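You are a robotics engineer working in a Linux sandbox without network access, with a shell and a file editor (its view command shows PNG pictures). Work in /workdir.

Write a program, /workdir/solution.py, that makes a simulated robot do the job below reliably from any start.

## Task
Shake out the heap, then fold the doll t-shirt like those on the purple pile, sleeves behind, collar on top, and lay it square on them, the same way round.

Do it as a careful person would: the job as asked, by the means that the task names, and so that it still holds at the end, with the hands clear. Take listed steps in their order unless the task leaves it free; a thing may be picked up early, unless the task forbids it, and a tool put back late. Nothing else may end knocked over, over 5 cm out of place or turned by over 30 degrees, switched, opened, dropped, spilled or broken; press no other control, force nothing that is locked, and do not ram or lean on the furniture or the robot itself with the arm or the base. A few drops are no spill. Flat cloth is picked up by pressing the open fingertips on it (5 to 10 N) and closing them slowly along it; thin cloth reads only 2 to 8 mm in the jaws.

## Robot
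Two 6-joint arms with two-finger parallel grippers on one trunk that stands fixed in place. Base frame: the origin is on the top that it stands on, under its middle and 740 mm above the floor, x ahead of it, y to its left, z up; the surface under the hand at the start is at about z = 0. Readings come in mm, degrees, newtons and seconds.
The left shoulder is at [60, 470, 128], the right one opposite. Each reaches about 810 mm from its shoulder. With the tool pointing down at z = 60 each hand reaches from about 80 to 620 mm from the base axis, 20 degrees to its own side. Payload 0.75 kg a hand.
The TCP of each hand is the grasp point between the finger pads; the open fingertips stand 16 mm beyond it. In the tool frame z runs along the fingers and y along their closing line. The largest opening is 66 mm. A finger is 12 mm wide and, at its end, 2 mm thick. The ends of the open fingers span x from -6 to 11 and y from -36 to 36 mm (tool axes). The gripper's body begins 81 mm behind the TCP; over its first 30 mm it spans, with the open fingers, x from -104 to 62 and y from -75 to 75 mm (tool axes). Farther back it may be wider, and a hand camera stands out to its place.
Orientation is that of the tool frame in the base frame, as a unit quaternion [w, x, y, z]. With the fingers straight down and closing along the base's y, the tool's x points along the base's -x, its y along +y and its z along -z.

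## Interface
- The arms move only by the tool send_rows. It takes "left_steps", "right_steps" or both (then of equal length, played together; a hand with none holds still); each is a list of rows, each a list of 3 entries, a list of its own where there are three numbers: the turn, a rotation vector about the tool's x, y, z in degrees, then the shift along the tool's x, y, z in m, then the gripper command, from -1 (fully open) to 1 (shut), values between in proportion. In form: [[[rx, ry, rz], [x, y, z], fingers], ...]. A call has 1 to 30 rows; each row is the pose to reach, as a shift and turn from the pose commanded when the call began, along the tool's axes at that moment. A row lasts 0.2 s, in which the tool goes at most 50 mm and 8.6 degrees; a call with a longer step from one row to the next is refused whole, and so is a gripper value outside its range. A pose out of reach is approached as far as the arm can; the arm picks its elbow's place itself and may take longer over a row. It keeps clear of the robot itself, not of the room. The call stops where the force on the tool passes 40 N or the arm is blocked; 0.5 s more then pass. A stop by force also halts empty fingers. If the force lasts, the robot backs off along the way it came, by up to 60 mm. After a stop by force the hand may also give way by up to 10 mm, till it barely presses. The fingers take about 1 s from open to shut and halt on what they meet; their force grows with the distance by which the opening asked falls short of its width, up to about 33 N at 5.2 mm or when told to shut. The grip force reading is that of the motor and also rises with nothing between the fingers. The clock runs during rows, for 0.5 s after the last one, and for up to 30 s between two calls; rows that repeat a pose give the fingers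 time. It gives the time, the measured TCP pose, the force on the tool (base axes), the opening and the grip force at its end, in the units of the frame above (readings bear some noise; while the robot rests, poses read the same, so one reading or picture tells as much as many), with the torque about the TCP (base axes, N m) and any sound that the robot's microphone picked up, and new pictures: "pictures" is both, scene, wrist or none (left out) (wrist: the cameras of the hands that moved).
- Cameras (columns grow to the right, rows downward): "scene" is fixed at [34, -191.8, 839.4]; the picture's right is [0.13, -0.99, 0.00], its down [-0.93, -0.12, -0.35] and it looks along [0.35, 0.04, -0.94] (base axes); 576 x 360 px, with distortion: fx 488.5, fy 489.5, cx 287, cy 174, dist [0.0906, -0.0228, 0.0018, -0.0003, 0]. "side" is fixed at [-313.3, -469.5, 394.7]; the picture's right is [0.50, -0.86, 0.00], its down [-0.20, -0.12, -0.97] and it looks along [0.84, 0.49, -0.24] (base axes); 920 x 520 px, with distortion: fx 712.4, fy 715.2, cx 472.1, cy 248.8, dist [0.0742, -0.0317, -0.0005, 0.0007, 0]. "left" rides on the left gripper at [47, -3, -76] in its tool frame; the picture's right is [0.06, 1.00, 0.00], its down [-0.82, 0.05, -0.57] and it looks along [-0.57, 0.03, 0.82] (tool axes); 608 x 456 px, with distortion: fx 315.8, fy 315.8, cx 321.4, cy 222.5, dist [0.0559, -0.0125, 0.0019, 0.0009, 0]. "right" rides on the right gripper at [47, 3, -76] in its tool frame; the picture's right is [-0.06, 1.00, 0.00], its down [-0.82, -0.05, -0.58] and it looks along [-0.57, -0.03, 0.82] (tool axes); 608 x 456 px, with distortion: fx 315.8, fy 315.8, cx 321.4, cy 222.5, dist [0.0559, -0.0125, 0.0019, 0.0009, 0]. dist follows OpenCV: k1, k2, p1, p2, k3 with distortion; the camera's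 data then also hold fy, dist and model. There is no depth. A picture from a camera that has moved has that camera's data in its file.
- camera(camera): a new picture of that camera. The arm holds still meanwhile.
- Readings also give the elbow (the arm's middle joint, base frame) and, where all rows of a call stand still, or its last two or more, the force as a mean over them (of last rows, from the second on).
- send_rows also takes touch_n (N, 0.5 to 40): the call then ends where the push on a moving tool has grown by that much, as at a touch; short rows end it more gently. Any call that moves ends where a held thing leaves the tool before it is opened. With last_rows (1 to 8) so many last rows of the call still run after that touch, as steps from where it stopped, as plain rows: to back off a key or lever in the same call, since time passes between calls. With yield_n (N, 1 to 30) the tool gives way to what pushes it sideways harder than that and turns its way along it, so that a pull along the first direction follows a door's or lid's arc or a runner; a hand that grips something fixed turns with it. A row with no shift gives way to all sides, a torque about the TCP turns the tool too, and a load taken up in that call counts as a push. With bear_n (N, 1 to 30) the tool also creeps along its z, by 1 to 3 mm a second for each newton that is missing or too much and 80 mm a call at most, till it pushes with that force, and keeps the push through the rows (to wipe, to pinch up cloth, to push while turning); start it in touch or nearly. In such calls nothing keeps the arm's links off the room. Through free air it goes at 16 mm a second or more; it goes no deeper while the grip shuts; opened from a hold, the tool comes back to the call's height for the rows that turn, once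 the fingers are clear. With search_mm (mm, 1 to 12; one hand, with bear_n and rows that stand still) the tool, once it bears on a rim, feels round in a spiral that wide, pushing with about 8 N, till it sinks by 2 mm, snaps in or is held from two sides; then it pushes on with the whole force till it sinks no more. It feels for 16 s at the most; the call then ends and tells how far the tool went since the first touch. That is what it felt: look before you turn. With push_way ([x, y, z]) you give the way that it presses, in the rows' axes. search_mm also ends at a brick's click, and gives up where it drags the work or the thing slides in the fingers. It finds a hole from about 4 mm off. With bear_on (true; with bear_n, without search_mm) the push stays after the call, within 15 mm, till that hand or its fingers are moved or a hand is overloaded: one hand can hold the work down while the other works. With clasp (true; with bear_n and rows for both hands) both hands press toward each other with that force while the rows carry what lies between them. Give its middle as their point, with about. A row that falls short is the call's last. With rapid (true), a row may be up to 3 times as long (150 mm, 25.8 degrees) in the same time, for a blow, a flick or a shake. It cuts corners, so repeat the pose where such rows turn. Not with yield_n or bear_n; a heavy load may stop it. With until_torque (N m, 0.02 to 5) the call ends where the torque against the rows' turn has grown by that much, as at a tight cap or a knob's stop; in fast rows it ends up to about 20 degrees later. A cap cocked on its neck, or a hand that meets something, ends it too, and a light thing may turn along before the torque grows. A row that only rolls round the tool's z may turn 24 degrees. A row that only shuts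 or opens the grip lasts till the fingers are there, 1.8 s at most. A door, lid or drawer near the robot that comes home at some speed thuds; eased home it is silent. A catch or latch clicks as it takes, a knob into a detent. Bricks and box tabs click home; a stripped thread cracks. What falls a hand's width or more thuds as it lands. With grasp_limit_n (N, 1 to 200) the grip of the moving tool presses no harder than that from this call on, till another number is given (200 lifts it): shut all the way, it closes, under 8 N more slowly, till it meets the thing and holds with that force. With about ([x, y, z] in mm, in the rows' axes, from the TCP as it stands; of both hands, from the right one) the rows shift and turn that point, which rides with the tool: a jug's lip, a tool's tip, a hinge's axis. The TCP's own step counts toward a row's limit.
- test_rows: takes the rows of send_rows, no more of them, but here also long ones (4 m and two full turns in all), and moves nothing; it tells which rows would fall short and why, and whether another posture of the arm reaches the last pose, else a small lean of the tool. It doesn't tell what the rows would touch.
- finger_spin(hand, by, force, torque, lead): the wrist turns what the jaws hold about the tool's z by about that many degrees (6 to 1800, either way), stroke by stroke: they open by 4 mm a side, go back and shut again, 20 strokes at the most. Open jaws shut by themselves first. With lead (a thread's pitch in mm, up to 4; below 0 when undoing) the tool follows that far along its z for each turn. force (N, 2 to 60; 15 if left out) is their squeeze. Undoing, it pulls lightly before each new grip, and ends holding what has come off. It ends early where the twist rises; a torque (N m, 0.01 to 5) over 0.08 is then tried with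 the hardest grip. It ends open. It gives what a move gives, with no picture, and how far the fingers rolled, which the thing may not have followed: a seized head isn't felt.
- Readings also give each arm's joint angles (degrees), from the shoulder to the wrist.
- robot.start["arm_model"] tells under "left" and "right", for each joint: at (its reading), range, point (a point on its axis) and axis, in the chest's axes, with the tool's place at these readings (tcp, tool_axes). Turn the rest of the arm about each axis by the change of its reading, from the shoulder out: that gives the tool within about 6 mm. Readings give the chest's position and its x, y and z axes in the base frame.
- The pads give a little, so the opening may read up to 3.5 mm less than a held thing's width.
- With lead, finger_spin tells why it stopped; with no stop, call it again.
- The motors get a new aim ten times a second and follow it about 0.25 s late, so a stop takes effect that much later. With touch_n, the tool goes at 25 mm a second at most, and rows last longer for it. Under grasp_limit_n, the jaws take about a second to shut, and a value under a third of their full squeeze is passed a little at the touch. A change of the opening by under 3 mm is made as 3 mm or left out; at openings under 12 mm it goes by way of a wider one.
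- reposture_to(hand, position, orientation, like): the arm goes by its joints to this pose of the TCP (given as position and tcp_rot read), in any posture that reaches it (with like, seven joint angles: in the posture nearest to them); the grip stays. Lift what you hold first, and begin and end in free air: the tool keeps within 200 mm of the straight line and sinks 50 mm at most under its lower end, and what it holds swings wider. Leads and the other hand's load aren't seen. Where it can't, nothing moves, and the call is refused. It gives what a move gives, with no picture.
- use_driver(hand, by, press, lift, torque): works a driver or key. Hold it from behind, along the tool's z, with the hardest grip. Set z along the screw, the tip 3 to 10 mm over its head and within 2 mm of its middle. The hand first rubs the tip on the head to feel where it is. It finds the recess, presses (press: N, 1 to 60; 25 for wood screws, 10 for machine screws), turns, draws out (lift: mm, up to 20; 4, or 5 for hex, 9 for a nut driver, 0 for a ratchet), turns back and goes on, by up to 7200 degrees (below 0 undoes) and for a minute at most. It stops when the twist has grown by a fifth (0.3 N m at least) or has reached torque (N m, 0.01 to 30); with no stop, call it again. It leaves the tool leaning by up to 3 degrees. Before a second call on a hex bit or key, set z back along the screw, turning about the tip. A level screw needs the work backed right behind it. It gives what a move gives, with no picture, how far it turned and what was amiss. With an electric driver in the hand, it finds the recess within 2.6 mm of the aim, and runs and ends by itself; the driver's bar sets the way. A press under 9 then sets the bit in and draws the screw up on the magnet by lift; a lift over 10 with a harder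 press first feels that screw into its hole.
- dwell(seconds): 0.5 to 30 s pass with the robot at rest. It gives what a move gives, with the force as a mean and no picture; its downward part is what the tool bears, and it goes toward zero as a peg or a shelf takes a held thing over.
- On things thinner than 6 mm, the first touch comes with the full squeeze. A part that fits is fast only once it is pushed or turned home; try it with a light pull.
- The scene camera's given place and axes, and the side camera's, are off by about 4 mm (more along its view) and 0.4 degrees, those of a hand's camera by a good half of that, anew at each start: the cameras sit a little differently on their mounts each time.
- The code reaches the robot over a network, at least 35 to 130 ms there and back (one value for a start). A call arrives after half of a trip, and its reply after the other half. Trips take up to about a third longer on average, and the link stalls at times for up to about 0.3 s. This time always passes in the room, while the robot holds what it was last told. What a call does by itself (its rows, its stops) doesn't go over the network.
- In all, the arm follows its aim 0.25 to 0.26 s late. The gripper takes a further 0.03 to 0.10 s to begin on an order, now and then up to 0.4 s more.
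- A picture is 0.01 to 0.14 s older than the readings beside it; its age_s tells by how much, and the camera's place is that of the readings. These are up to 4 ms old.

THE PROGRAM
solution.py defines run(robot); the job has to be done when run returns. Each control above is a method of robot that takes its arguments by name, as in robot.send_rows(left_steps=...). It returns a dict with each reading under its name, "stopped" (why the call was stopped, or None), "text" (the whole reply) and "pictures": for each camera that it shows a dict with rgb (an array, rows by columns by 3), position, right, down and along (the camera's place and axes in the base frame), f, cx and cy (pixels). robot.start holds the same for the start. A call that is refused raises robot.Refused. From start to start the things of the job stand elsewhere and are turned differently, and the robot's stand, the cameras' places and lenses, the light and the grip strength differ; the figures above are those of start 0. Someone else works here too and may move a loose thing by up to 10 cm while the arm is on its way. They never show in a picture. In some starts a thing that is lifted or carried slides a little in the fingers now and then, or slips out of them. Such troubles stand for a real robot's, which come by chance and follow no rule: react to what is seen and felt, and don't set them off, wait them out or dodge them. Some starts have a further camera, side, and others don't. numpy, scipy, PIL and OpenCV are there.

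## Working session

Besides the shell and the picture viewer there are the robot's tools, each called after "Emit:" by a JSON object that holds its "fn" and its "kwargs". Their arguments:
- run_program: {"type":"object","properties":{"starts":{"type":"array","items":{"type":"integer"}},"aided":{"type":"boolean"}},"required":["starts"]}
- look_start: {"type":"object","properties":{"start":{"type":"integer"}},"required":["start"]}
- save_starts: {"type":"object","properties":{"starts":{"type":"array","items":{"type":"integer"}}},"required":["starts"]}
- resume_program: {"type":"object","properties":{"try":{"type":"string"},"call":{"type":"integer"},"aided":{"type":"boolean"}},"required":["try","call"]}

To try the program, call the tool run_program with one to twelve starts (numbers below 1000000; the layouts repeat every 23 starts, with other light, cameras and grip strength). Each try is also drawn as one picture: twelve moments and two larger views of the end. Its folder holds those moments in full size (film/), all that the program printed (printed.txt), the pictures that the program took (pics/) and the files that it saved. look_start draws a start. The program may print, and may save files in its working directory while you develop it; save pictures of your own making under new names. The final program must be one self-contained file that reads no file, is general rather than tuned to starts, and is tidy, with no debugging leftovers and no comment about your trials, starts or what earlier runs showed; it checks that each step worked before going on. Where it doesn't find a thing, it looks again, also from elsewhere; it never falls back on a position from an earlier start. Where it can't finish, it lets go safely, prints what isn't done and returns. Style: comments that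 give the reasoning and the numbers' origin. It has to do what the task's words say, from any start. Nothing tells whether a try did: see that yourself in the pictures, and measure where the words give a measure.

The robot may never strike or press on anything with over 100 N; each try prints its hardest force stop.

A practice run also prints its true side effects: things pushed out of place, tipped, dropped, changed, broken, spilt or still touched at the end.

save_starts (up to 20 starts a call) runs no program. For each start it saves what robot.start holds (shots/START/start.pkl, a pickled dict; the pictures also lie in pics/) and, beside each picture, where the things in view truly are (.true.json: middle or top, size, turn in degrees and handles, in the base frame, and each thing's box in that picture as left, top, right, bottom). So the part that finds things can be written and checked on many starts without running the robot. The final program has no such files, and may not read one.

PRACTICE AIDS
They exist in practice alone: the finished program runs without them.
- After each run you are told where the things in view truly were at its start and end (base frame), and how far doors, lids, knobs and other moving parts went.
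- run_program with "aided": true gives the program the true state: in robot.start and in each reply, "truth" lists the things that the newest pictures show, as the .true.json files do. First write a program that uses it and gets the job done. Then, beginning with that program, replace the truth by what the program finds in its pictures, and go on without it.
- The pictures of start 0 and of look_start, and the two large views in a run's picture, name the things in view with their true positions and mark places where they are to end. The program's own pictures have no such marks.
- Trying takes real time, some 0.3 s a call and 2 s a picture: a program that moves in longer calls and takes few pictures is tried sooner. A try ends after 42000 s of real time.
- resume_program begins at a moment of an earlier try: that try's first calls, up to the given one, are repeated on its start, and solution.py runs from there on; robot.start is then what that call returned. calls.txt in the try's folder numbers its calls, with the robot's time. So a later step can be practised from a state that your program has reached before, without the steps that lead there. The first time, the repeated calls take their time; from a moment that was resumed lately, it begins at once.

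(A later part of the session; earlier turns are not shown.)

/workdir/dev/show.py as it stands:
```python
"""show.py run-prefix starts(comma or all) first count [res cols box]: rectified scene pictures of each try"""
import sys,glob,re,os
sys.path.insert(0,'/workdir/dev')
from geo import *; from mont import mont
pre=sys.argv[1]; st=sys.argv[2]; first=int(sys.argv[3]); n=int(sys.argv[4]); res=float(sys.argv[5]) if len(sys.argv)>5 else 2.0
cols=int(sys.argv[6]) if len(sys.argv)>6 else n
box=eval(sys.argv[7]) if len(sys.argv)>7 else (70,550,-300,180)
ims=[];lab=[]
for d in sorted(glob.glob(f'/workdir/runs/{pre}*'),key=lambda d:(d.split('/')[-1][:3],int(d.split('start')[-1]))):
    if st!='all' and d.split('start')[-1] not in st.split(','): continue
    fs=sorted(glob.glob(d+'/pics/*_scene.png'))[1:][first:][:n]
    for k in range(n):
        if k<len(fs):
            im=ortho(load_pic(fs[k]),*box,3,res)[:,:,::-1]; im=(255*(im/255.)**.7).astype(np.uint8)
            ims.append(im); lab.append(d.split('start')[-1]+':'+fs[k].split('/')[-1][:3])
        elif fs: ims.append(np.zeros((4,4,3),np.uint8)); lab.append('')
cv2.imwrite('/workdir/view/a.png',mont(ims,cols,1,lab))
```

Emit:
{"fn": "run_program", "kwargs": {"starts": [0,1,2,3,4,5,10,11], "aided": true}}

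```text
start 0: the program crashed; ended at 137 s after 63 calls; force stops 0; side effects: doll pile was pushed out of place; picture: runs/019_start0/film.png
truly, at the start (base frame, mm): purple doll t-shirt middle [400.0, -124.0, 21.0], its own corners (two of the hem, then the upper outer ends) [[365.0, -219.0, 2.0], [409.0, -189.0, 21.0], [513.0, -172.0, 3.0], [336.0, -48.0, 1.0]], the middle of its top edge [491.0, -126.0, 8.0], 26% lying open; scrap tray middle [235.0, 200.0, 11.0], turned -86.0 degrees; blue eye middle [314.0, 317.0, 64.0], turned -90.0 degrees; folded doll t-shirt middle [313.0, -485.0, 30.0], turned -68.0 degrees; folded doll t-shirt middle [319.0, -473.0, 10.0], turned -70.0 degrees
truly, at the end (base frame, mm): purple doll t-shirt middle [313.0, -58.0, 10.0], its own corners (two of the hem, then the upper outer ends) [[255.0, -240.0, 2.0], [394.0, -224.0, 2.0], [334.0, 24.0, 1.0], [278.0, 43.0, 1.0]], the middle of its top edge [322.0, 93.0, 2.0], 57% lying open; blue eye middle [314.0, 317.0, 64.0], turned -90.0 degrees; scrap tray middle [235.0, 200.0, 11.0], turned -86.0 degrees; leaflet middle [589.0, 335.0, 133.0], turned -90.0 degrees
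Traceback (most recent call last):
  File "solution.py", line 648, in run
    fold_onto(arms, mask, shirt, piles(arms))
                                 ~~~~~^^^^^^
  File "solution.py", line 587, in piles
    return Frame(T[0]['centre'][:2],T[0]['yaw']+90)
                 ~^^^
IndexError: list index out of range

start 1: the program ran to its end; ended at 60 s after 23 calls; force stops 0; side effects: none; picture: runs/019_start1/film.png
truly, at the start (base frame, mm): purple doll t-shirt middle [340.0, -197.0, 21.0], its own corners (two of the hem, then the upper outer ends) [[264.0, -264.0, 2.0], [317.0, -258.0, 21.0], [416.0, -293.0, 3.0], [320.0, -99.0, 1.0]], the middle of its top edge [419.0, -243.0, 8.0], 27% lying open; folded doll t-shirt middle [398.0, -467.0, 30.0], turned -112.0 degrees; folded doll t-shirt middle [406.0, -472.0, 10.0], turned -114.0 degrees; scrap tray middle [235.0, 200.0, 11.0], turned -86.0 degrees; blue eye middle [314.0, 317.0, 64.0], turned -90.0 degrees; blue eye middle [314.0, 353.0, 64.0], turned -90.0 degrees
truly, at the end (base frame, mm): purple doll t-shirt middle [344.0, -164.0, 8.0], its own corners (two of the hem, then the upper outer ends) [[211.0, -272.0, 7.0], [452.0, -284.0, 9.0], [542.0, -180.0, 17.0], [156.0, -140.0, 5.0]], the middle of its top edge [359.0, -86.0, 3.0], 55% lying open; blue eye middle [314.0, 353.0, 64.0], turned -90.0 degrees; blue eye middle [314.0, 317.0, 64.0], turned -90.0 degrees; folded doll t-shirt middle [398.0, -467.0, 30.0], turned -112.0 degrees; folded doll t-shirt middle [406.0, -472.0, 10.0], turned -114.0 degrees; scrap tray middle [235.0, 200.0, 11.0], turned -86.0 degrees; leaflet middle [589.0, 335.0, 133.0], turned -90.0 degrees
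halt not flat

start 2: the program ran to its end; ended at 76 s after 35 calls; force stops 0; side effects: none; picture: runs/019_start2/film.png
truly, at the start (base frame, mm): purple doll t-shirt middle [373.0, -123.0, 21.0], its own corners (two of the hem, then the upper outer ends) [[324.0, -210.0, 2.0], [371.0, -188.0, 21.0], [477.0, -189.0, 3.0], [323.0, -36.0, 1.0]], the middle of its top edge [463.0, -140.0, 8.0], 27% lying open; blue eye middle [314.0, 353.0, 64.0], turned -90.0 degrees; blue eye middle [314.0, 317.0, 64.0], turned -90.0 degrees; leaflet middle [589.0, 335.0, 133.0], turned -90.0 degrees; folded doll t-shirt middle [263.0, -432.0, 30.0], turned -84.0 degrees; folded doll t-shirt middle [273.0, -425.0, 10.0], turned -86.0 degrees; scrap tray middle [235.0, 200.0, 11.0], turned -86.0 degrees
truly, at the end (base frame, mm): purple doll t-shirt middle [281.0, -34.0, 8.0], its own corners (two of the hem, then the upper outer ends) [[144.0, -121.0, 3.0], [314.0, -215.0, 6.0], [496.0, -7.0, 11.0], [116.0, -9.0, 1.0]], the middle of its top edge [306.0, 78.0, 2.0], 70% lying open; blue eye middle [314.0, 353.0, 64.0], turned -90.0 degrees; blue eye middle [314.0, 317.0, 64.0], turned -90.0 degrees; folded doll t-shirt middle [263.0, -432.0, 30.0], turned -84.0 degrees; folded doll t-shirt middle [273.0, -425.0, 10.0], turned -86.0 degrees; scrap tray middle [235.0, 200.0, 11.0], turned -86.0 degrees; leaflet middle [589.0, 335.0, 133.0], turned -90.0 degrees
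halt not flat

start 3: the program ran to its end; ended at 57 s after 23 calls; force stops 0; side effects: none; picture: runs/019_start3/film.png
truly, at the start (base frame, mm): purple doll t-shirt middle [383.0, -135.0, 21.0], its own corners (two of the hem, then the upper outer ends) [[299.0, -189.0, 2.0], [351.0, -192.0, 21.0], [444.0, -242.0, 3.0], [380.0, -35.0, 1.0]], the middle of its top edge [455.0, -192.0, 8.0], 27% lying open; blue eye middle [314.0, 353.0, 64.0], turned -90.0 degrees; blue eye middle [314.0, 317.0, 64.0], turned -90.0 degrees; leaflet middle [589.0, 335.0, 133.0], turned -90.0 degrees; folded doll t-shirt middle [301.0, -444.0, 30.0], turned -82.0 degrees; folded doll t-shirt middle [311.0, -435.0, 10.0], turned -85.0 degrees; scrap tray middle [235.0, 200.0, 11.0], turned -86.0 degrees
truly, at the end (base frame, mm): purple doll t-shirt middle [353.0, -157.0, 9.0], its own corners (two of the hem, then the upper outer ends) [[223.0, -269.0, 2.0], [464.0, -266.0, 8.0], [541.0, -153.0, 22.0], [166.0, -155.0, 5.0]], the middle of its top edge [360.0, -74.0, 2.0], 56% lying open; blue eye middle [314.0, 353.0, 64.0], turned -90.0 degrees; blue eye middle [314.0, 317.0, 64.0], turned -90.0 degrees; folded doll t-shirt middle [301.0, -444.0, 30.0], turned -82.0 degrees; folded doll t-shirt middle [311.0, -435.0, 10.0], turned -85.0 degrees; scrap tray middle [235.0, 200.0, 11.0], turned -86.0 degrees; leaflet middle [589.0, 335.0, 133.0], turned -90.0 degrees
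halt not flat

start 4: the program ran to its end; ended at 15 s after 8 calls; force stops 0; side effects: doll tee is still touched; picture: runs/019_start4/film.png
truly, at the start (base frame, mm): purple doll t-shirt middle [297.0, -161.0, 21.0], its own corners (two of the hem, then the upper outer ends) [[255.0, -252.0, 2.0], [301.0, -226.0, 21.0], [406.0, -218.0, 3.0], [240.0, -79.0, 1.0]], the middle of its top edge [388.0, -170.0, 8.0], 26% lying open; blue eye middle [314.0, 353.0, 64.0], turned -90.0 degrees; folded doll t-shirt middle [339.0, -481.0, 30.0], turned -104.0 degrees; blue eye middle [314.0, 317.0, 64.0], turned -90.0 degrees; folded doll t-shirt middle [348.0, -487.0, 10.0], turned -107.0 degrees; leaflet middle [589.0, 335.0, 133.0], turned -90.0 degrees; scrap tray middle [235.0, 200.0, 11.0], turned -86.0 degrees
truly, at the end (base frame, mm): purple doll t-shirt middle [317.0, -56.0, 17.0], its own corners (two of the hem, then the upper outer ends) [[215.0, -104.0, 2.0], [354.0, -120.0, 38.0], [427.0, -31.0, 4.0], [294.0, 20.0, 1.0]], the middle of its top edge [356.0, -152.0, 2.0], 28% lying open; scrap tray middle [235.0, 200.0, 11.0], turned -86.0 degrees; blue eye middle [314.0, 317.0, 64.0], turned -90.0 degrees; blue eye middle [314.0, 353.0, 64.0], turned -90.0 degrees; folded doll t-shirt middle [339.0, -481.0, 30.0], turned -104.0 degrees; folded doll t-shirt middle [348.0, -487.0, 10.0], turned -107.0 degrees; leaflet middle [589.0, 335.0, 133.0], turned -90.0 degrees
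halt the shirt slipped

start 5: the program ran to its end; ended at 54 s after 23 calls; force stops 0; side effects: none; picture: runs/019_start5/film.png
truly, at the start (base frame, mm): purple doll t-shirt middle [311.0, -184.0, 21.0], its own corners (two of the hem, then the upper outer ends) [[251.0, -264.0, 2.0], [301.0, -248.0, 21.0], [406.0, -262.0, 3.0], [272.0, -92.0, 1.0]], the middle of its top edge [398.0, -212.0, 8.0], 27% lying open; blue eye middle [314.0, 353.0, 64.0], turned -90.0 degrees; blue eye middle [314.0, 317.0, 64.0], turned -90.0 degrees; leaflet middle [589.0, 335.0, 133.0], turned -90.0 degrees; folded doll t-shirt middle [325.0, -430.0, 30.0], turned -92.0 degrees; folded doll t-shirt middle [333.0, -429.0, 10.0], turned -95.0 degrees; scrap tray middle [235.0, 200.0, 11.0], turned -86.0 degrees
truly, at the end (base frame, mm): purple doll t-shirt middle [337.0, -141.0, 9.0], its own corners (two of the hem, then the upper outer ends) [[239.0, -266.0, 3.0], [442.0, -274.0, 6.0], [521.0, -153.0, 16.0], [154.0, -122.0, 7.0]], the middle of its top edge [343.0, -59.0, 2.0], 59% lying open; blue eye middle [314.0, 353.0, 64.0], turned -90.0 degrees; blue eye middle [314.0, 317.0, 64.0], turned -90.0 degrees; folded doll t-shirt middle [325.0, -430.0, 30.0], turned -92.0 degrees; folded doll t-shirt middle [333.0, -429.0, 10.0], turned -95.0 degrees; scrap tray middle [235.0, 200.0, 11.0], turned -86.0 degrees; leaflet middle [589.0, 335.0, 133.0], turned -90.0 degrees
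halt not flat

start 10: the program ran to its end; ended at 132 s after 63 calls; force stops 0; side effects: doll pile was pushed out of place; doll pile was pushed out of place; picture: runs/019_start10/film.png
truly, at the start (base frame, mm): purple doll t-shirt middle [326.0, -125.0, 21.0], its own corners (two of the hem, then the upper outer ends) [[254.0, -195.0, 2.0], [306.0, -188.0, 21.0], [407.0, -218.0, 3.0], [302.0, -28.0, 1.0]], the middle of its top edge [407.0, -167.0, 8.0], 27% lying open; scrap tray middle [235.0, 200.0, 11.0], turned -86.0 degrees; folded doll t-shirt middle [377.0, -479.0, 30.0], turned -112.0 degrees; folded doll t-shirt middle [385.0, -483.0, 10.0], turned -115.0 degrees
truly, at the end (base frame, mm): purple doll t-shirt middle [304.0, -15.0, 13.0], its own corners (two of the hem, then the upper outer ends) [[294.0, -193.0, 2.0], [341.0, -63.0, 23.0], [323.0, 39.0, 2.0], [290.0, 81.0, 1.0]], the middle of its top edge [311.0, 123.0, 2.0], 44% lying open; blue eye middle [314.0, 317.0, 64.0], turned -90.0 degrees; scrap tray middle [235.0, 200.0, 11.0], turned -86.0 degrees; leaflet middle [589.0, 335.0, 133.0], turned -90.0 degrees; folded doll t-shirt middle [420.0, -111.0, 10.0], turned -110.0 degrees
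halt the shirt lies out of reach

start 11: the program ran to its end; ended at 57 s after 23 calls; force stops 0; side effects: none; picture: runs/019_start11/film.png
truly, at the start (base frame, mm): purple doll t-shirt middle [390.0, -195.0, 21.0], its own corners (two of the hem, then the upper outer ends) [[303.0, -243.0, 2.0], [355.0, -249.0, 21.0], [445.0, -305.0, 3.0], [393.0, -95.0, 1.0]], the middle of its top edge [459.0, -256.0, 8.0], 26% lying open; scrap tray middle [285.0, 200.0, 11.0], turned -86.0 degrees; folded doll t-shirt middle [390.0, -464.0, 30.0], turned -111.0 degrees; folded doll t-shirt middle [399.0, -469.0, 10.0], turned -114.0 degrees
truly, at the end (base frame, mm): purple doll t-shirt middle [319.0, -152.0, 9.0], its own corners (two of the hem, then the upper outer ends) [[202.0, -277.0, 18.0], [437.0, -286.0, 4.0], [506.0, -105.0, 20.0], [137.0, -137.0, 13.0]], the middle of its top edge [312.0, -56.0, 2.0], 62% lying open; blue eye middle [364.0, 353.0, 64.0], turned -90.0 degrees; blue eye middle [364.0, 317.0, 64.0], turned -90.0 degrees; folded doll t-shirt middle [390.0, -464.0, 30.0], turned -111.0 degrees; folded doll t-shirt middle [399.0, -469.0, 10.0], turned -114.0 degrees; scrap tray middle [285.0, 200.0, 11.0], turned -86.0 degrees; leaflet middle [639.0, 335.0, 133.0], turned -90.0 degrees
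halt not flat
```

```bash
cd /workdir; for f in runs/019*/log.txt; do echo $f; grep -E "layout|yoke|body|HALT|TEXT|LOST|PILES|strip" $f | cut -c1-150; done; python3 dev/show.py 019 all 1 7 2.2 7 "(90,620,-290,180)"
```

```text
runs/019_start0/log.txt
layout 0 0 110.0
yoke [459.  -78.2] -1.0 1.4
yoke [355.  -63.7] 2.0 1.1
body [304.6 104.9] 93.0 3.1
PILES []
runs/019_start1/log.txt
layout 1 1 110.0
yoke [339.8  81. ] 91.0 2.1
body [346.3  58.2] 89.0 7.0
HALT not flat
runs/019_start10/log.txt
layout 10 0 135.0
yoke [475.  -65.8] 1.0 1.4
yoke [370.9 -44.4] 10.0 1.0
body [308.6 102.3] 94.0 2.8
PILES [([420.0, -111.0, 10.0], -20.0)]
strip [-308.4 -293.5] [ 26.6 104.4] -293.5 79.9
HALT the shirt lies out of reach
runs/019_start11/log.txt
layout 11 1 135.0
yoke [285.8  71. ] 91.0 4.7
body [318.5  53.4] 92.0 7.0
HALT not flat
runs/019_start2/log.txt
layout 2 0 135.0
yoke [457.  -77.7] 2.0 2.5
yoke [348.9 -68.9] 7.0 1.3
body [80.  55.4] 151.0 8.4
HALT not flat
runs/019_start3/log.txt
layout 3 1 135.0
yoke [337.7  87. ] 92.0 1.3
body [336.5  73.4] 92.0 7.7
HALT not flat
runs/019_start4/log.txt
layout 4 0 110.0
   TEXT stopped in row 11 (right hand): the held thing left the tool; the commanded pose is now the measured one
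LOST t=14.9 | l [322  11   9] e=[0 0 0] w=3.3 j=[ 16  46 -44][-16  46  44] | r [ 363 -176  212] e=[0 0 0] w=0.0 j=[ 16  77 -46][ 16  77 -46]
HALT the shirt slipped
runs/019_start5/log.txt
layout 5 1 110.0
yoke [338.2  93. ] 89.0 1.4
body [338.1  78.2] 88.0 8.3
HALT not flat
```

View /workdir/view/a.png

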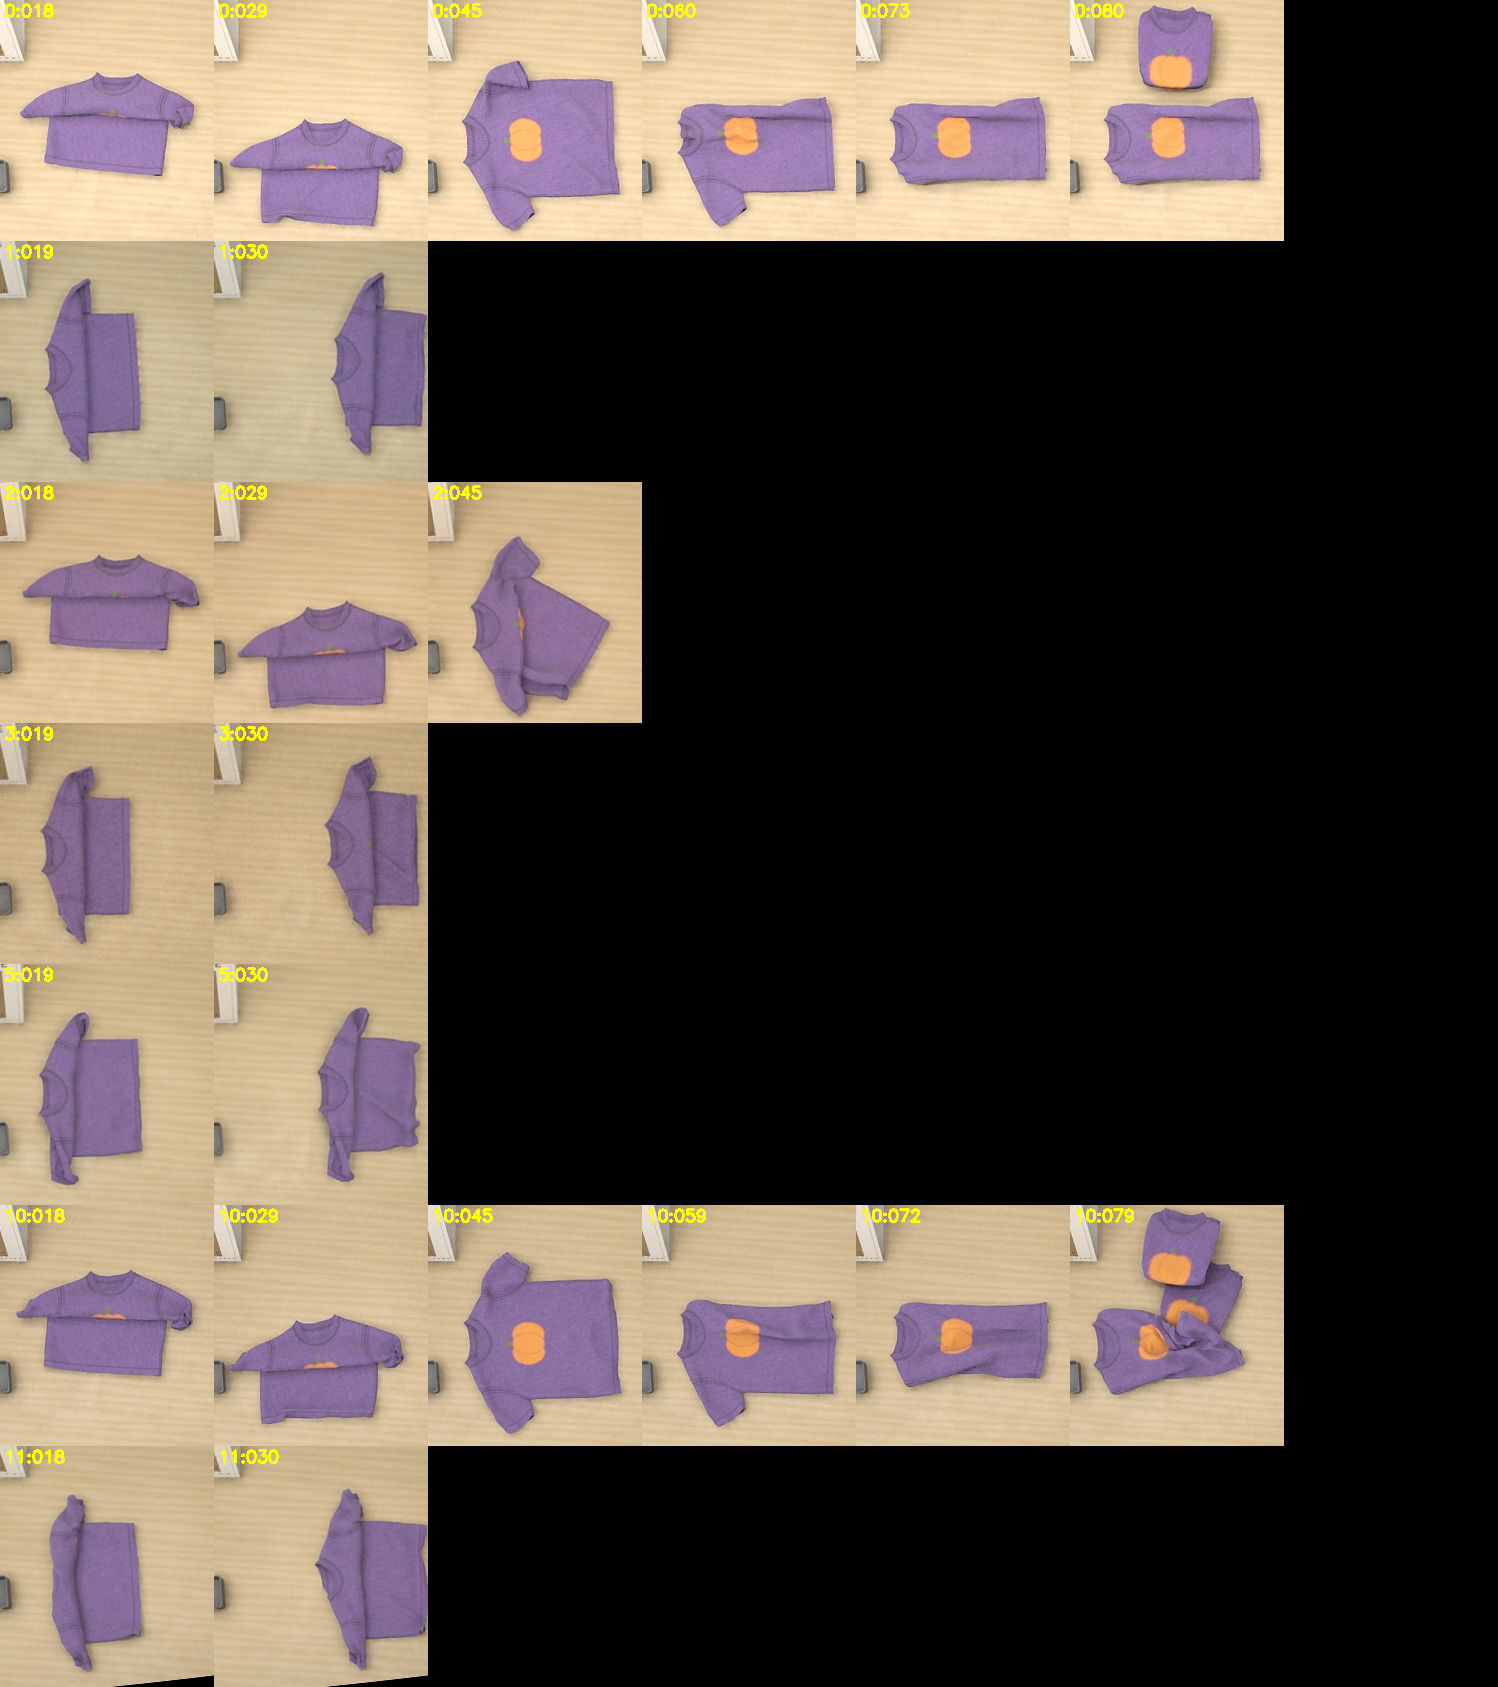

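```bash
cd /workdir; ls; ls dev; wc -l dev/*.py
```

```text
dev
pics
runs
shots
solution.py
start0
view
build.sh
core.py
core_old.py
dbg.py
e1.py
e2.py
e3.py
e4.py
e5.py
e6.py
e7.py
e8.py
e9.py
f1.py
f3.py
fake.py
geo.py
job.py
job_014.py
lib0.py
list.py
mont.py
sheet.py
show.py
x1.py
x2.py
x3.py
   354 dev/core.py
   301 dev/core_old.py
    35 dev/dbg.py
    20 dev/e1.py
    12 dev/e2.py
    18 dev/e3.py
    12 dev/e4.py
    68 dev/e5.py
   111 dev/e6.py
    29 dev/e7.py
    78 dev/e8.py
   108 dev/e9.py
     8 dev/f1.py
    14 dev/f3.py
    28 dev/fake.py
    30 dev/geo.py
   108 dev/job.py
   234 dev/job_014.py
   105 dev/lib0.py
    19 dev/list.py
    14 dev/mont.py
    14 dev/sheet.py
    17 dev/show.py
   122 dev/x1.py
    29 dev/x2.py
   154 dev/x3.py
  2042 total
```

```bash
cd /workdir; cat dev/core.py
```

```text
from collections import namedtuple

import cv2
import numpy as np
from scipy.spatial.transform import Rotation as Rot

HANDS = ('left', 'right')
TIP = 16.0
UP = np.array([0.0, 0.0, 1.0])
UPPER_ARM, FOREARM, HAND = 306.0, 300.0, 216.0
SHOULDER = {'left': np.array([60.0, 470.0, 128.0]), 'right': np.array([60.0, -470.0, 128.0])}
HAND_BALLS = np.array([[0, 0, -20, 18], [0, 20, -60, 25], [0, -20, -60, 25], [0, 48, -108, 30], [0, -48, -108, 30],
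                       [0, 0, -115, 42], [52, 0, -92, 18], [-95, 0, -135, 38], [0, 0, -170, 42], [0, 0, -216, 48]], float)


def unit(deg):
    return np.array([np.cos(np.radians(deg)), np.sin(np.radians(deg))])


def heading(v):
    return float(np.degrees(np.arctan2(v[1], v[0])))


def wrap(deg):
    return (deg + 180.0) % 360.0 - 180.0


def at(xy, z):
    return np.array([xy[0], xy[1], float(z)])


def radial(hand, xy):
    return heading(np.asarray(xy[:2]) - SHOULDER[hand][:2])


def leaning(lean):
    return cv2.Rodrigues(np.radians([lean[1], -lean[0], 0.0]))[0]


class Pose(namedtuple('Pose', 'tip yaw lean width')):
    @property
    def axes(self):
        c, s = unit(self.yaw)
        return leaning(self.lean) @ np.array([[-c, -s, 0.0], [-s, c, 0.0], [0.0, 0.0, -1.0]])

    def but(self, **changes):
        return self._replace(**changes)

    def shifted(self, xy, z=0.0):
        return self.but(tip=self.tip + at(xy, z))

    def toward(self, other, part):
        return Pose(*(a + part * (b - a) for a, b in zip(self[:3], other[:3])), other.width)


UPRIGHT = np.zeros(2)
STILL = np.zeros(2)


def elbow_of(hand, wrist):
    d = wrist - SHOULDER[hand]
    r, span = np.hypot(d[0], d[1]), np.linalg.norm(d)
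    cosine = (span ** 2 + UPPER_ARM ** 2 - FOREARM ** 2) / (2 * span * UPPER_ARM)
    rise = np.arctan2(d[2], r) + np.arccos(np.clip(cosine, -1, 1))
    return SHOULDER[hand] + UPPER_ARM * at(d[:2] / r * np.cos(rise), np.sin(rise))


def wrist_angles(hand, pose):
    """Forearm roll, wrist bend and tool roll in degrees, and how far the tool dips under the forearm's line."""
    _, closing, along = pose.axes.T
    wrist = pose.tip - HAND * along
    forearm = (wrist - elbow_of(hand, wrist)) / FOREARM
    hinge = at(unit(radial(hand, wrist) + 90.0), 0.0)
    dip, swerve = along @ np.cross(hinge, forearm), along @ hinge
    hinge = np.cross(forearm, along)
    return np.degrees([np.arctan2(swerve, dip), np.arccos(np.clip(along @ forearm, -1, 1)),
                       np.arctan2(np.cross(hinge, closing) @ along, hinge @ closing), np.arcsin(np.clip(dip, -1, 1))])


def strain(hand, pose):
    """0 where the arm takes the pose with ease, else roughly mm beyond."""
    axes = pose.axes
    wrist = pose.tip - HAND * axes[:, 2]
    elbow = elbow_of(hand, wrist)
    _, bend, _, dip = wrist_angles(hand, pose)
    lowest = (pose.tip[2] + HAND_BALLS[3:, :3] @ axes[2] - HAND_BALLS[3:, 3]).min()
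    excess = (np.linalg.norm(wrist - SHOULDER[hand]) - 585.0, 4.0 * (bend - 120.0), 4.0 * (15.0 - dip), -512.0 - elbow[1],
              240.0 - elbow[2], 22.0 - lowest)
    return sum(max(0.0, e) for e in excess)


def eased(hand, pose):
    least = strain(hand, pose)
    best, outward = pose, unit(radial(hand, pose.tip))
    for extra in sorted(np.arange(-50.0, 76.0, 1.5), key=abs):
        if least == 0:
            break
        option = pose.but(lean=pose.lean + extra * outward)
        excess = strain(hand, option)
        if excess < least:
            least, best = excess, option
    return best


def balls(hand, pose):
    centres = pose.tip + HAND_BALLS[:, :3] @ pose.axes.T
    forearm = np.linspace(centres[-1], elbow_of(hand, centres[-1]), 5)[1:]
    return np.vstack([centres, forearm]), np.append(HAND_BALLS[:, 3], [38.0] * 4)


def clearance(left, right):
    (a, ra), (b, rb) = balls('left', left), balls('right', right)
    return (np.linalg.norm(a[:, None] - b, axis=-1) - ra[:, None] - rb).min()


def room(hand, pose):
    centres, radii = balls(hand, pose)
    return min((np.hypot(centres[:, 0], centres[:, 1]) - radii).min() - 40.0, (centres[:, 1] - radii).min() + 630.0,
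               690.0 - (centres[:, 0] + radii).max())


def rows_between(a, b, step, turn=8.0):
    (ra, rb) = a.axes, b.axes
    shift = np.linalg.norm(b.tip - a.tip - TIP * (rb[:, 2] - ra[:, 2]))
    return max(1, int(np.ceil(max(shift / step, np.degrees(Rot.from_matrix(ra.T @ rb).magnitude()) / turn))))


class Halt(Exception):
    pass


class Arms:
    def __init__(self, robot):
        self.robot = robot
        self.reading = dict(robot.start)
        self.pose = {hand: self.measured(hand) for hand in HANDS}

    def measured(self, hand):
        w, x, y, z = self.reading[hand + '_tcp_rot']
        axes = Rot.from_quat([x, y, z, w]).as_matrix()
        tip = np.array(self.reading[hand + '_position']) + TIP * axes[:, 2]
        lean = np.degrees(np.arccos(np.clip(-axes[2, 2], -1, 1))) * unit(heading(axes[:, 2]))
        yaw = heading(leaning(lean).T @ axes[:, 1]) - 90.0
        width = self.width(hand)
        return Pose(tip, radial(hand, tip) + wrap(yaw - radial(hand, tip)), lean, width if width > 14 else 0.0)

    def width(self, hand):
        return self.reading[hand + '_grip_width']

    def picture(self, camera):
        reply = self.robot.camera(camera=camera)
        self.reading.update(reply)
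        return reply['pictures'][camera]

    def play(self, rows, **options):
        audit(self, rows)
        for first in range(0, len(next(iter(rows.values()))), 30):
            batch = {hand: poses[first:first + 30] for hand, poses in rows.items()}
            steps = {}
            for hand, poses in batch.items():
                base = self.pose[hand].axes
                origin = self.pose[hand].tip - TIP * base[:, 2]
                steps[hand + '_steps'] = [
                    [np.degrees(Rot.from_matrix(base.T @ pose.axes).as_rotvec()).tolist(),
                     (base.T @ (pose.tip - TIP * pose.axes[:, 2] - origin) / 1000.0).tolist(),
                     float(np.clip(1.0 - pose.width / 33.0, -1, 1))] for pose in poses]
            reply = self.robot.send_rows(**steps, **options)
            self.reading.update(reply)
            note(reply)
            cut_short = reply['stopped'] or 'out of reach' in reply['text']
            for hand, poses in batch.items():
                self.pose[hand] = poses[-1]
                if cut_short:
                    self.pose[hand] = self.measured(hand).but(width=poses[0].width)
                elif 'bear_n' in options:
                    self.pose[hand] = poses[-1].but(tip=at(poses[-1].tip, self.measured(hand).tip[2] - 7.0))
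            if cut_short:
                return False
        return True

    def move(self, ways, step=45.0, rest=0, **options):
        legs = max(len(way) for way in ways.values())
        rows = {hand: [self.pose[hand]] for hand in ways}
        for leg in range(legs):
            start = {hand: rows[hand][-1] for hand in ways}
            goal = {hand: eased(hand, way[min(leg, len(way) - 1)]) for hand, way in ways.items()}
            count = max(max(rows_between(start[hand], goal[hand], 0.95 * step, 7.5),
                            int(abs(goal[hand].yaw - start[hand].yaw) / 7.5)) for hand in ways)
            for part in np.arange(1, count + 1) / count:
                last = {hand: rows[hand][-1] for hand in ways}
                aim = {hand: eased(hand, start[hand].toward(goal[hand], part)) for hand in ways}
                pieces = max(rows_between(last[hand], aim[hand], step, 8.4) for hand in ways)
                for hand in ways:
                    rows[hand] += [last[hand].toward(aim[hand], (k + 1) / pieces) for k in range(pieces)]
        return self.play({hand: poses[1:] + poses[-1:] * rest for hand, poses in rows.items()}, **options)

    def pinch(self, sweeps, force=7.0):
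        down = np.mean([self.pose[hand].axes.T @ -UP for hand in sweeps], axis=0)
        parts = [0.0] * 5 + [0.14, 0.28, 0.42, 0.56, 0.68] + [1.0] * 4
        rows = {hand: [self.pose[hand].shifted(part * sweep).but(width=(1 - part) * self.pose[hand].width) for part in parts]
                for hand, sweep in sweeps.items()}
        return self.play(rows, bear_n=force, push_way=(down / np.linalg.norm(down)).tolist())


# ---------------------------------------------------------------- seeing
CELL = 2.0
ORIGIN = np.array([0.0, -660.0])
GRID = np.stack(np.meshgrid(np.arange(350) * CELL, np.arange(500) * CELL, indexing='ij'), -1) + ORIGIN


def project(picture, points):
    d = points - picture['position']
    depth = d @ picture['along']
    x, y = d @ picture['right'] / np.maximum(depth, 1), d @ picture['down'] / np.maximum(depth, 1)
    k1, k2, p1, p2, k3 = picture.get('dist', np.zeros(5))
    r2 = np.minimum(x * x + y * y, 2.5)
    gain = 1 + r2 * (k1 + r2 * (k2 + r2 * k3))
    u = picture['cx'] + picture['f'] * (x * gain + 2 * p1 * x * y + p2 * (r2 + 2 * x * x))
    v = picture['cy'] + picture.get('fy', picture['f']) * (y * gain + p1 * (r2 + 2 * y * y) + 2 * p2 * x * y)
    return np.where(depth > 1, u, -1).astype(np.float32), v.astype(np.float32)


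class View:
    def __init__(self, picture, height=3.0, grid=GRID):
        self.picture, self.grid = picture, grid
        u, v = project(picture, np.dstack([grid, np.full(grid.shape[:2], height)]))
        rgb = cv2.GaussianBlur(picture['rgb'].astype(np.float32), (0, 0), 0.6)
        self.rgb = cv2.remap(rgb, u, v, cv2.INTER_LINEAR)
        self.inside = (u >= 0) & (v >= 0) & (u <= rgb.shape[1] - 1) & (v <= rgb.shape[0] - 1)
        tone = np.log(self.rgb + 4.0)
        blue, red = tone[..., 2] - tone[..., 1], tone[..., 0] - tone[..., 1]
        self.purple = self.inside & (blue > 0.14) & (red > 0.08)
        self.orange = self.inside & (blue < -0.58) & (red > 0.4)
        self.cloth = self.purple | self.orange | (self.inside & (red > 0.36))
        self.wood = self.inside & ~self.cloth & (blue < -0.12) & (self.rgb[..., 1] > 60)


def disc(mm):
    size = 2 * int(round(mm / CELL)) + 1
    return cv2.getStructuringElement(cv2.MORPH_ELLIPSE, (size, size))


def cell_of(xy):
    return tuple(np.clip(np.round((np.asarray(xy[:2]) - ORIGIN) / CELL).astype(int), 0, np.array(GRID.shape[:2]) - 1))


def patches(view):
    mask = cv2.morphologyEx(view.cloth.astype(np.uint8), cv2.MORPH_OPEN, disc(4))
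    count, labels = cv2.connectedComponents(mask)
    found = []
    for k in range(1, count):
        patch = (labels == k).astype(np.uint8)
        if (view.purple & (patch > 0)).sum() * CELL ** 2 > 3000:
            cv2.drawContours(patch, cv2.findContours(patch, cv2.RETR_EXTERNAL, cv2.CHAIN_APPROX_NONE)[0], -1, 1, -1)
            found.append(patch > 0)
    return found


def outline(mask):
    contour = max(cv2.findContours(mask.astype(np.uint8), cv2.RETR_EXTERNAL, cv2.CHAIN_APPROX_NONE)[0], key=len)
    return contour[:, 0, ::-1] * CELL + ORIGIN


def depth_map(mask):
    m = mask.astype(np.uint8)
    return CELL * (cv2.distanceTransform(m, cv2.DIST_L2, 5) - cv2.distanceTransform(1 - m, cv2.DIST_L2, 5))


def hand_offset(picture, mask, xy):
    """Shift from where the map has the cloth to where the hand's camera sees it."""
    view = View(picture)
    near = np.linalg.norm(GRID - xy[:2], axis=-1) < 55
    seen = (view.cloth.astype(np.float32) - view.wood) * near
    i, j = cell_of(xy)
    pad, reach = 30, 12
    seen = np.pad(seen, 60)[i + 60 - pad:i + 61 + pad, j + 60 - pad:j + 61 + pad]
    known = np.pad(np.clip(depth_map(mask) / 4.0, -1, 1), 60, constant_values=-1)
    known = known[i + 60 - pad - reach:i + 61 + pad + reach, j + 60 - pad - reach:j + 61 + pad + reach]
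    score = cv2.matchTemplate(known.astype(np.float32), seen, cv2.TM_CCORR) / max(np.abs(seen).sum(), 1)
    shifts = -CELL * (np.stack(np.meshgrid(*[np.arange(-reach, reach + 1)] * 2, indexing='ij'), -1))
    best = np.unravel_index(np.argmax(score - 1.5e-4 * (shifts ** 2).sum(-1)), score.shape)
    return shifts[best], float(score[best])


def sample(field, points):
    index = np.clip(np.round((points - ORIGIN) / CELL).astype(int), 0, np.array(field.shape) - 1)
    return field[index[..., 0], index[..., 1]]


# ---------------------------------------------------------------- the shirt's pattern
NECK, SHOULDER_END, ARMPIT, HEM = (0.0, 41.0), (-33.0, 105.0), (-135.0, 128.0), (-338.0, 128.0)


def mirrored(points):
    return [(a, -b) for a, b in reversed(points)]


def edge_points(*lines):
    """Points and outward normals along polylines that run anticlockwise round the cloth."""
    points, normals = [], []
    for line in lines:
        for a, b in zip(np.array(line[:-1], float), np.array(line[1:], float)):
            length = np.linalg.norm(b - a)
            count = max(2, int(length / 10))
            points += [a + (b - a) * (k + 0.5) / count for k in range(count)]
            normals += [np.array([b[1] - a[1], a[0] - b[0]]) / length] * count
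    return np.array(points), np.array(normals)


YOKE_LINE = mirrored([(-9.0, 18.0), NECK, SHOULDER_END]) + [(-9.0, 18.0), NECK, SHOULDER_END]
HEM_LINE = [(-200.0, 128.0), HEM] + mirrored([(-200.0, 128.0), HEM])
YOKE, SKIRT, BODY = edge_points(YOKE_LINE), edge_points(HEM_LINE), edge_points(YOKE_LINE, HEM_LINE)


class Frame:
    def __init__(self, origin, angle):
        self.origin, self.angle = np.array(origin, float), wrap(angle)
        self.ahead, self.left = unit(angle), unit(angle + 90.0)

    def place(self, points):
        return self.origin + np.asarray(points, float) @ np.array([self.ahead, self.left])

    def toward(self, other, part):
        return Frame(self.origin + part * (other.origin - self.origin), self.angle + part * wrap(other.angle - self.angle))

    def local(self, points):
        return (np.asarray(points, float) - self.origin) @ np.array([self.ahead, self.left]).T


def fit_edges(mask, pattern, like=None):
    """Best place of a piece of outline on a mask, and the mean misfit in mm."""
    points, normals = pattern
    anchor = points[len(points) // 2]
    probes = np.vstack([points - 4 * normals, points + 4 * normals]) - anchor
    wanted = np.repeat([4.0, -4.0], len(points))
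    depth = depth_map(mask)

    def misfit(spots, angle):
        turned = probes @ np.array([unit(angle), unit(angle + 90.0)])
        return np.minimum(np.abs(sample(depth, spots[:, None] + turned) - wanted), 15.0).mean(1)

    def best_of(spots, choices):
        table = np.array([misfit(spots, angle) for angle in choices])
        k, n = np.unravel_index(table.argmin(), table.shape)
        return table[k, n], spots[n], choices[k]

    spots, angles = outline(mask)[::2], np.arange(0.0, 360.0, 5.0)
    if like is not None:
        spots = spots[np.abs(like.local(spots)[:, 1] - anchor[1]) < 25]
        angles = like.angle + np.arange(-10.0, 10.1, 5.0)
    _, spot, angle = best_of(spots, angles)
    around = np.stack(np.meshgrid(*[np.arange(-10.0, 11.0, 2.0)] * 2), -1).reshape(-1, 2)
    cost, spot, angle = best_of(spot + around, angle + np.arange(-5.0, 5.1, 1.0))
    return Frame(spot - anchor @ np.array([unit(angle), unit(angle + 90.0)]), angle), float(cost)
```

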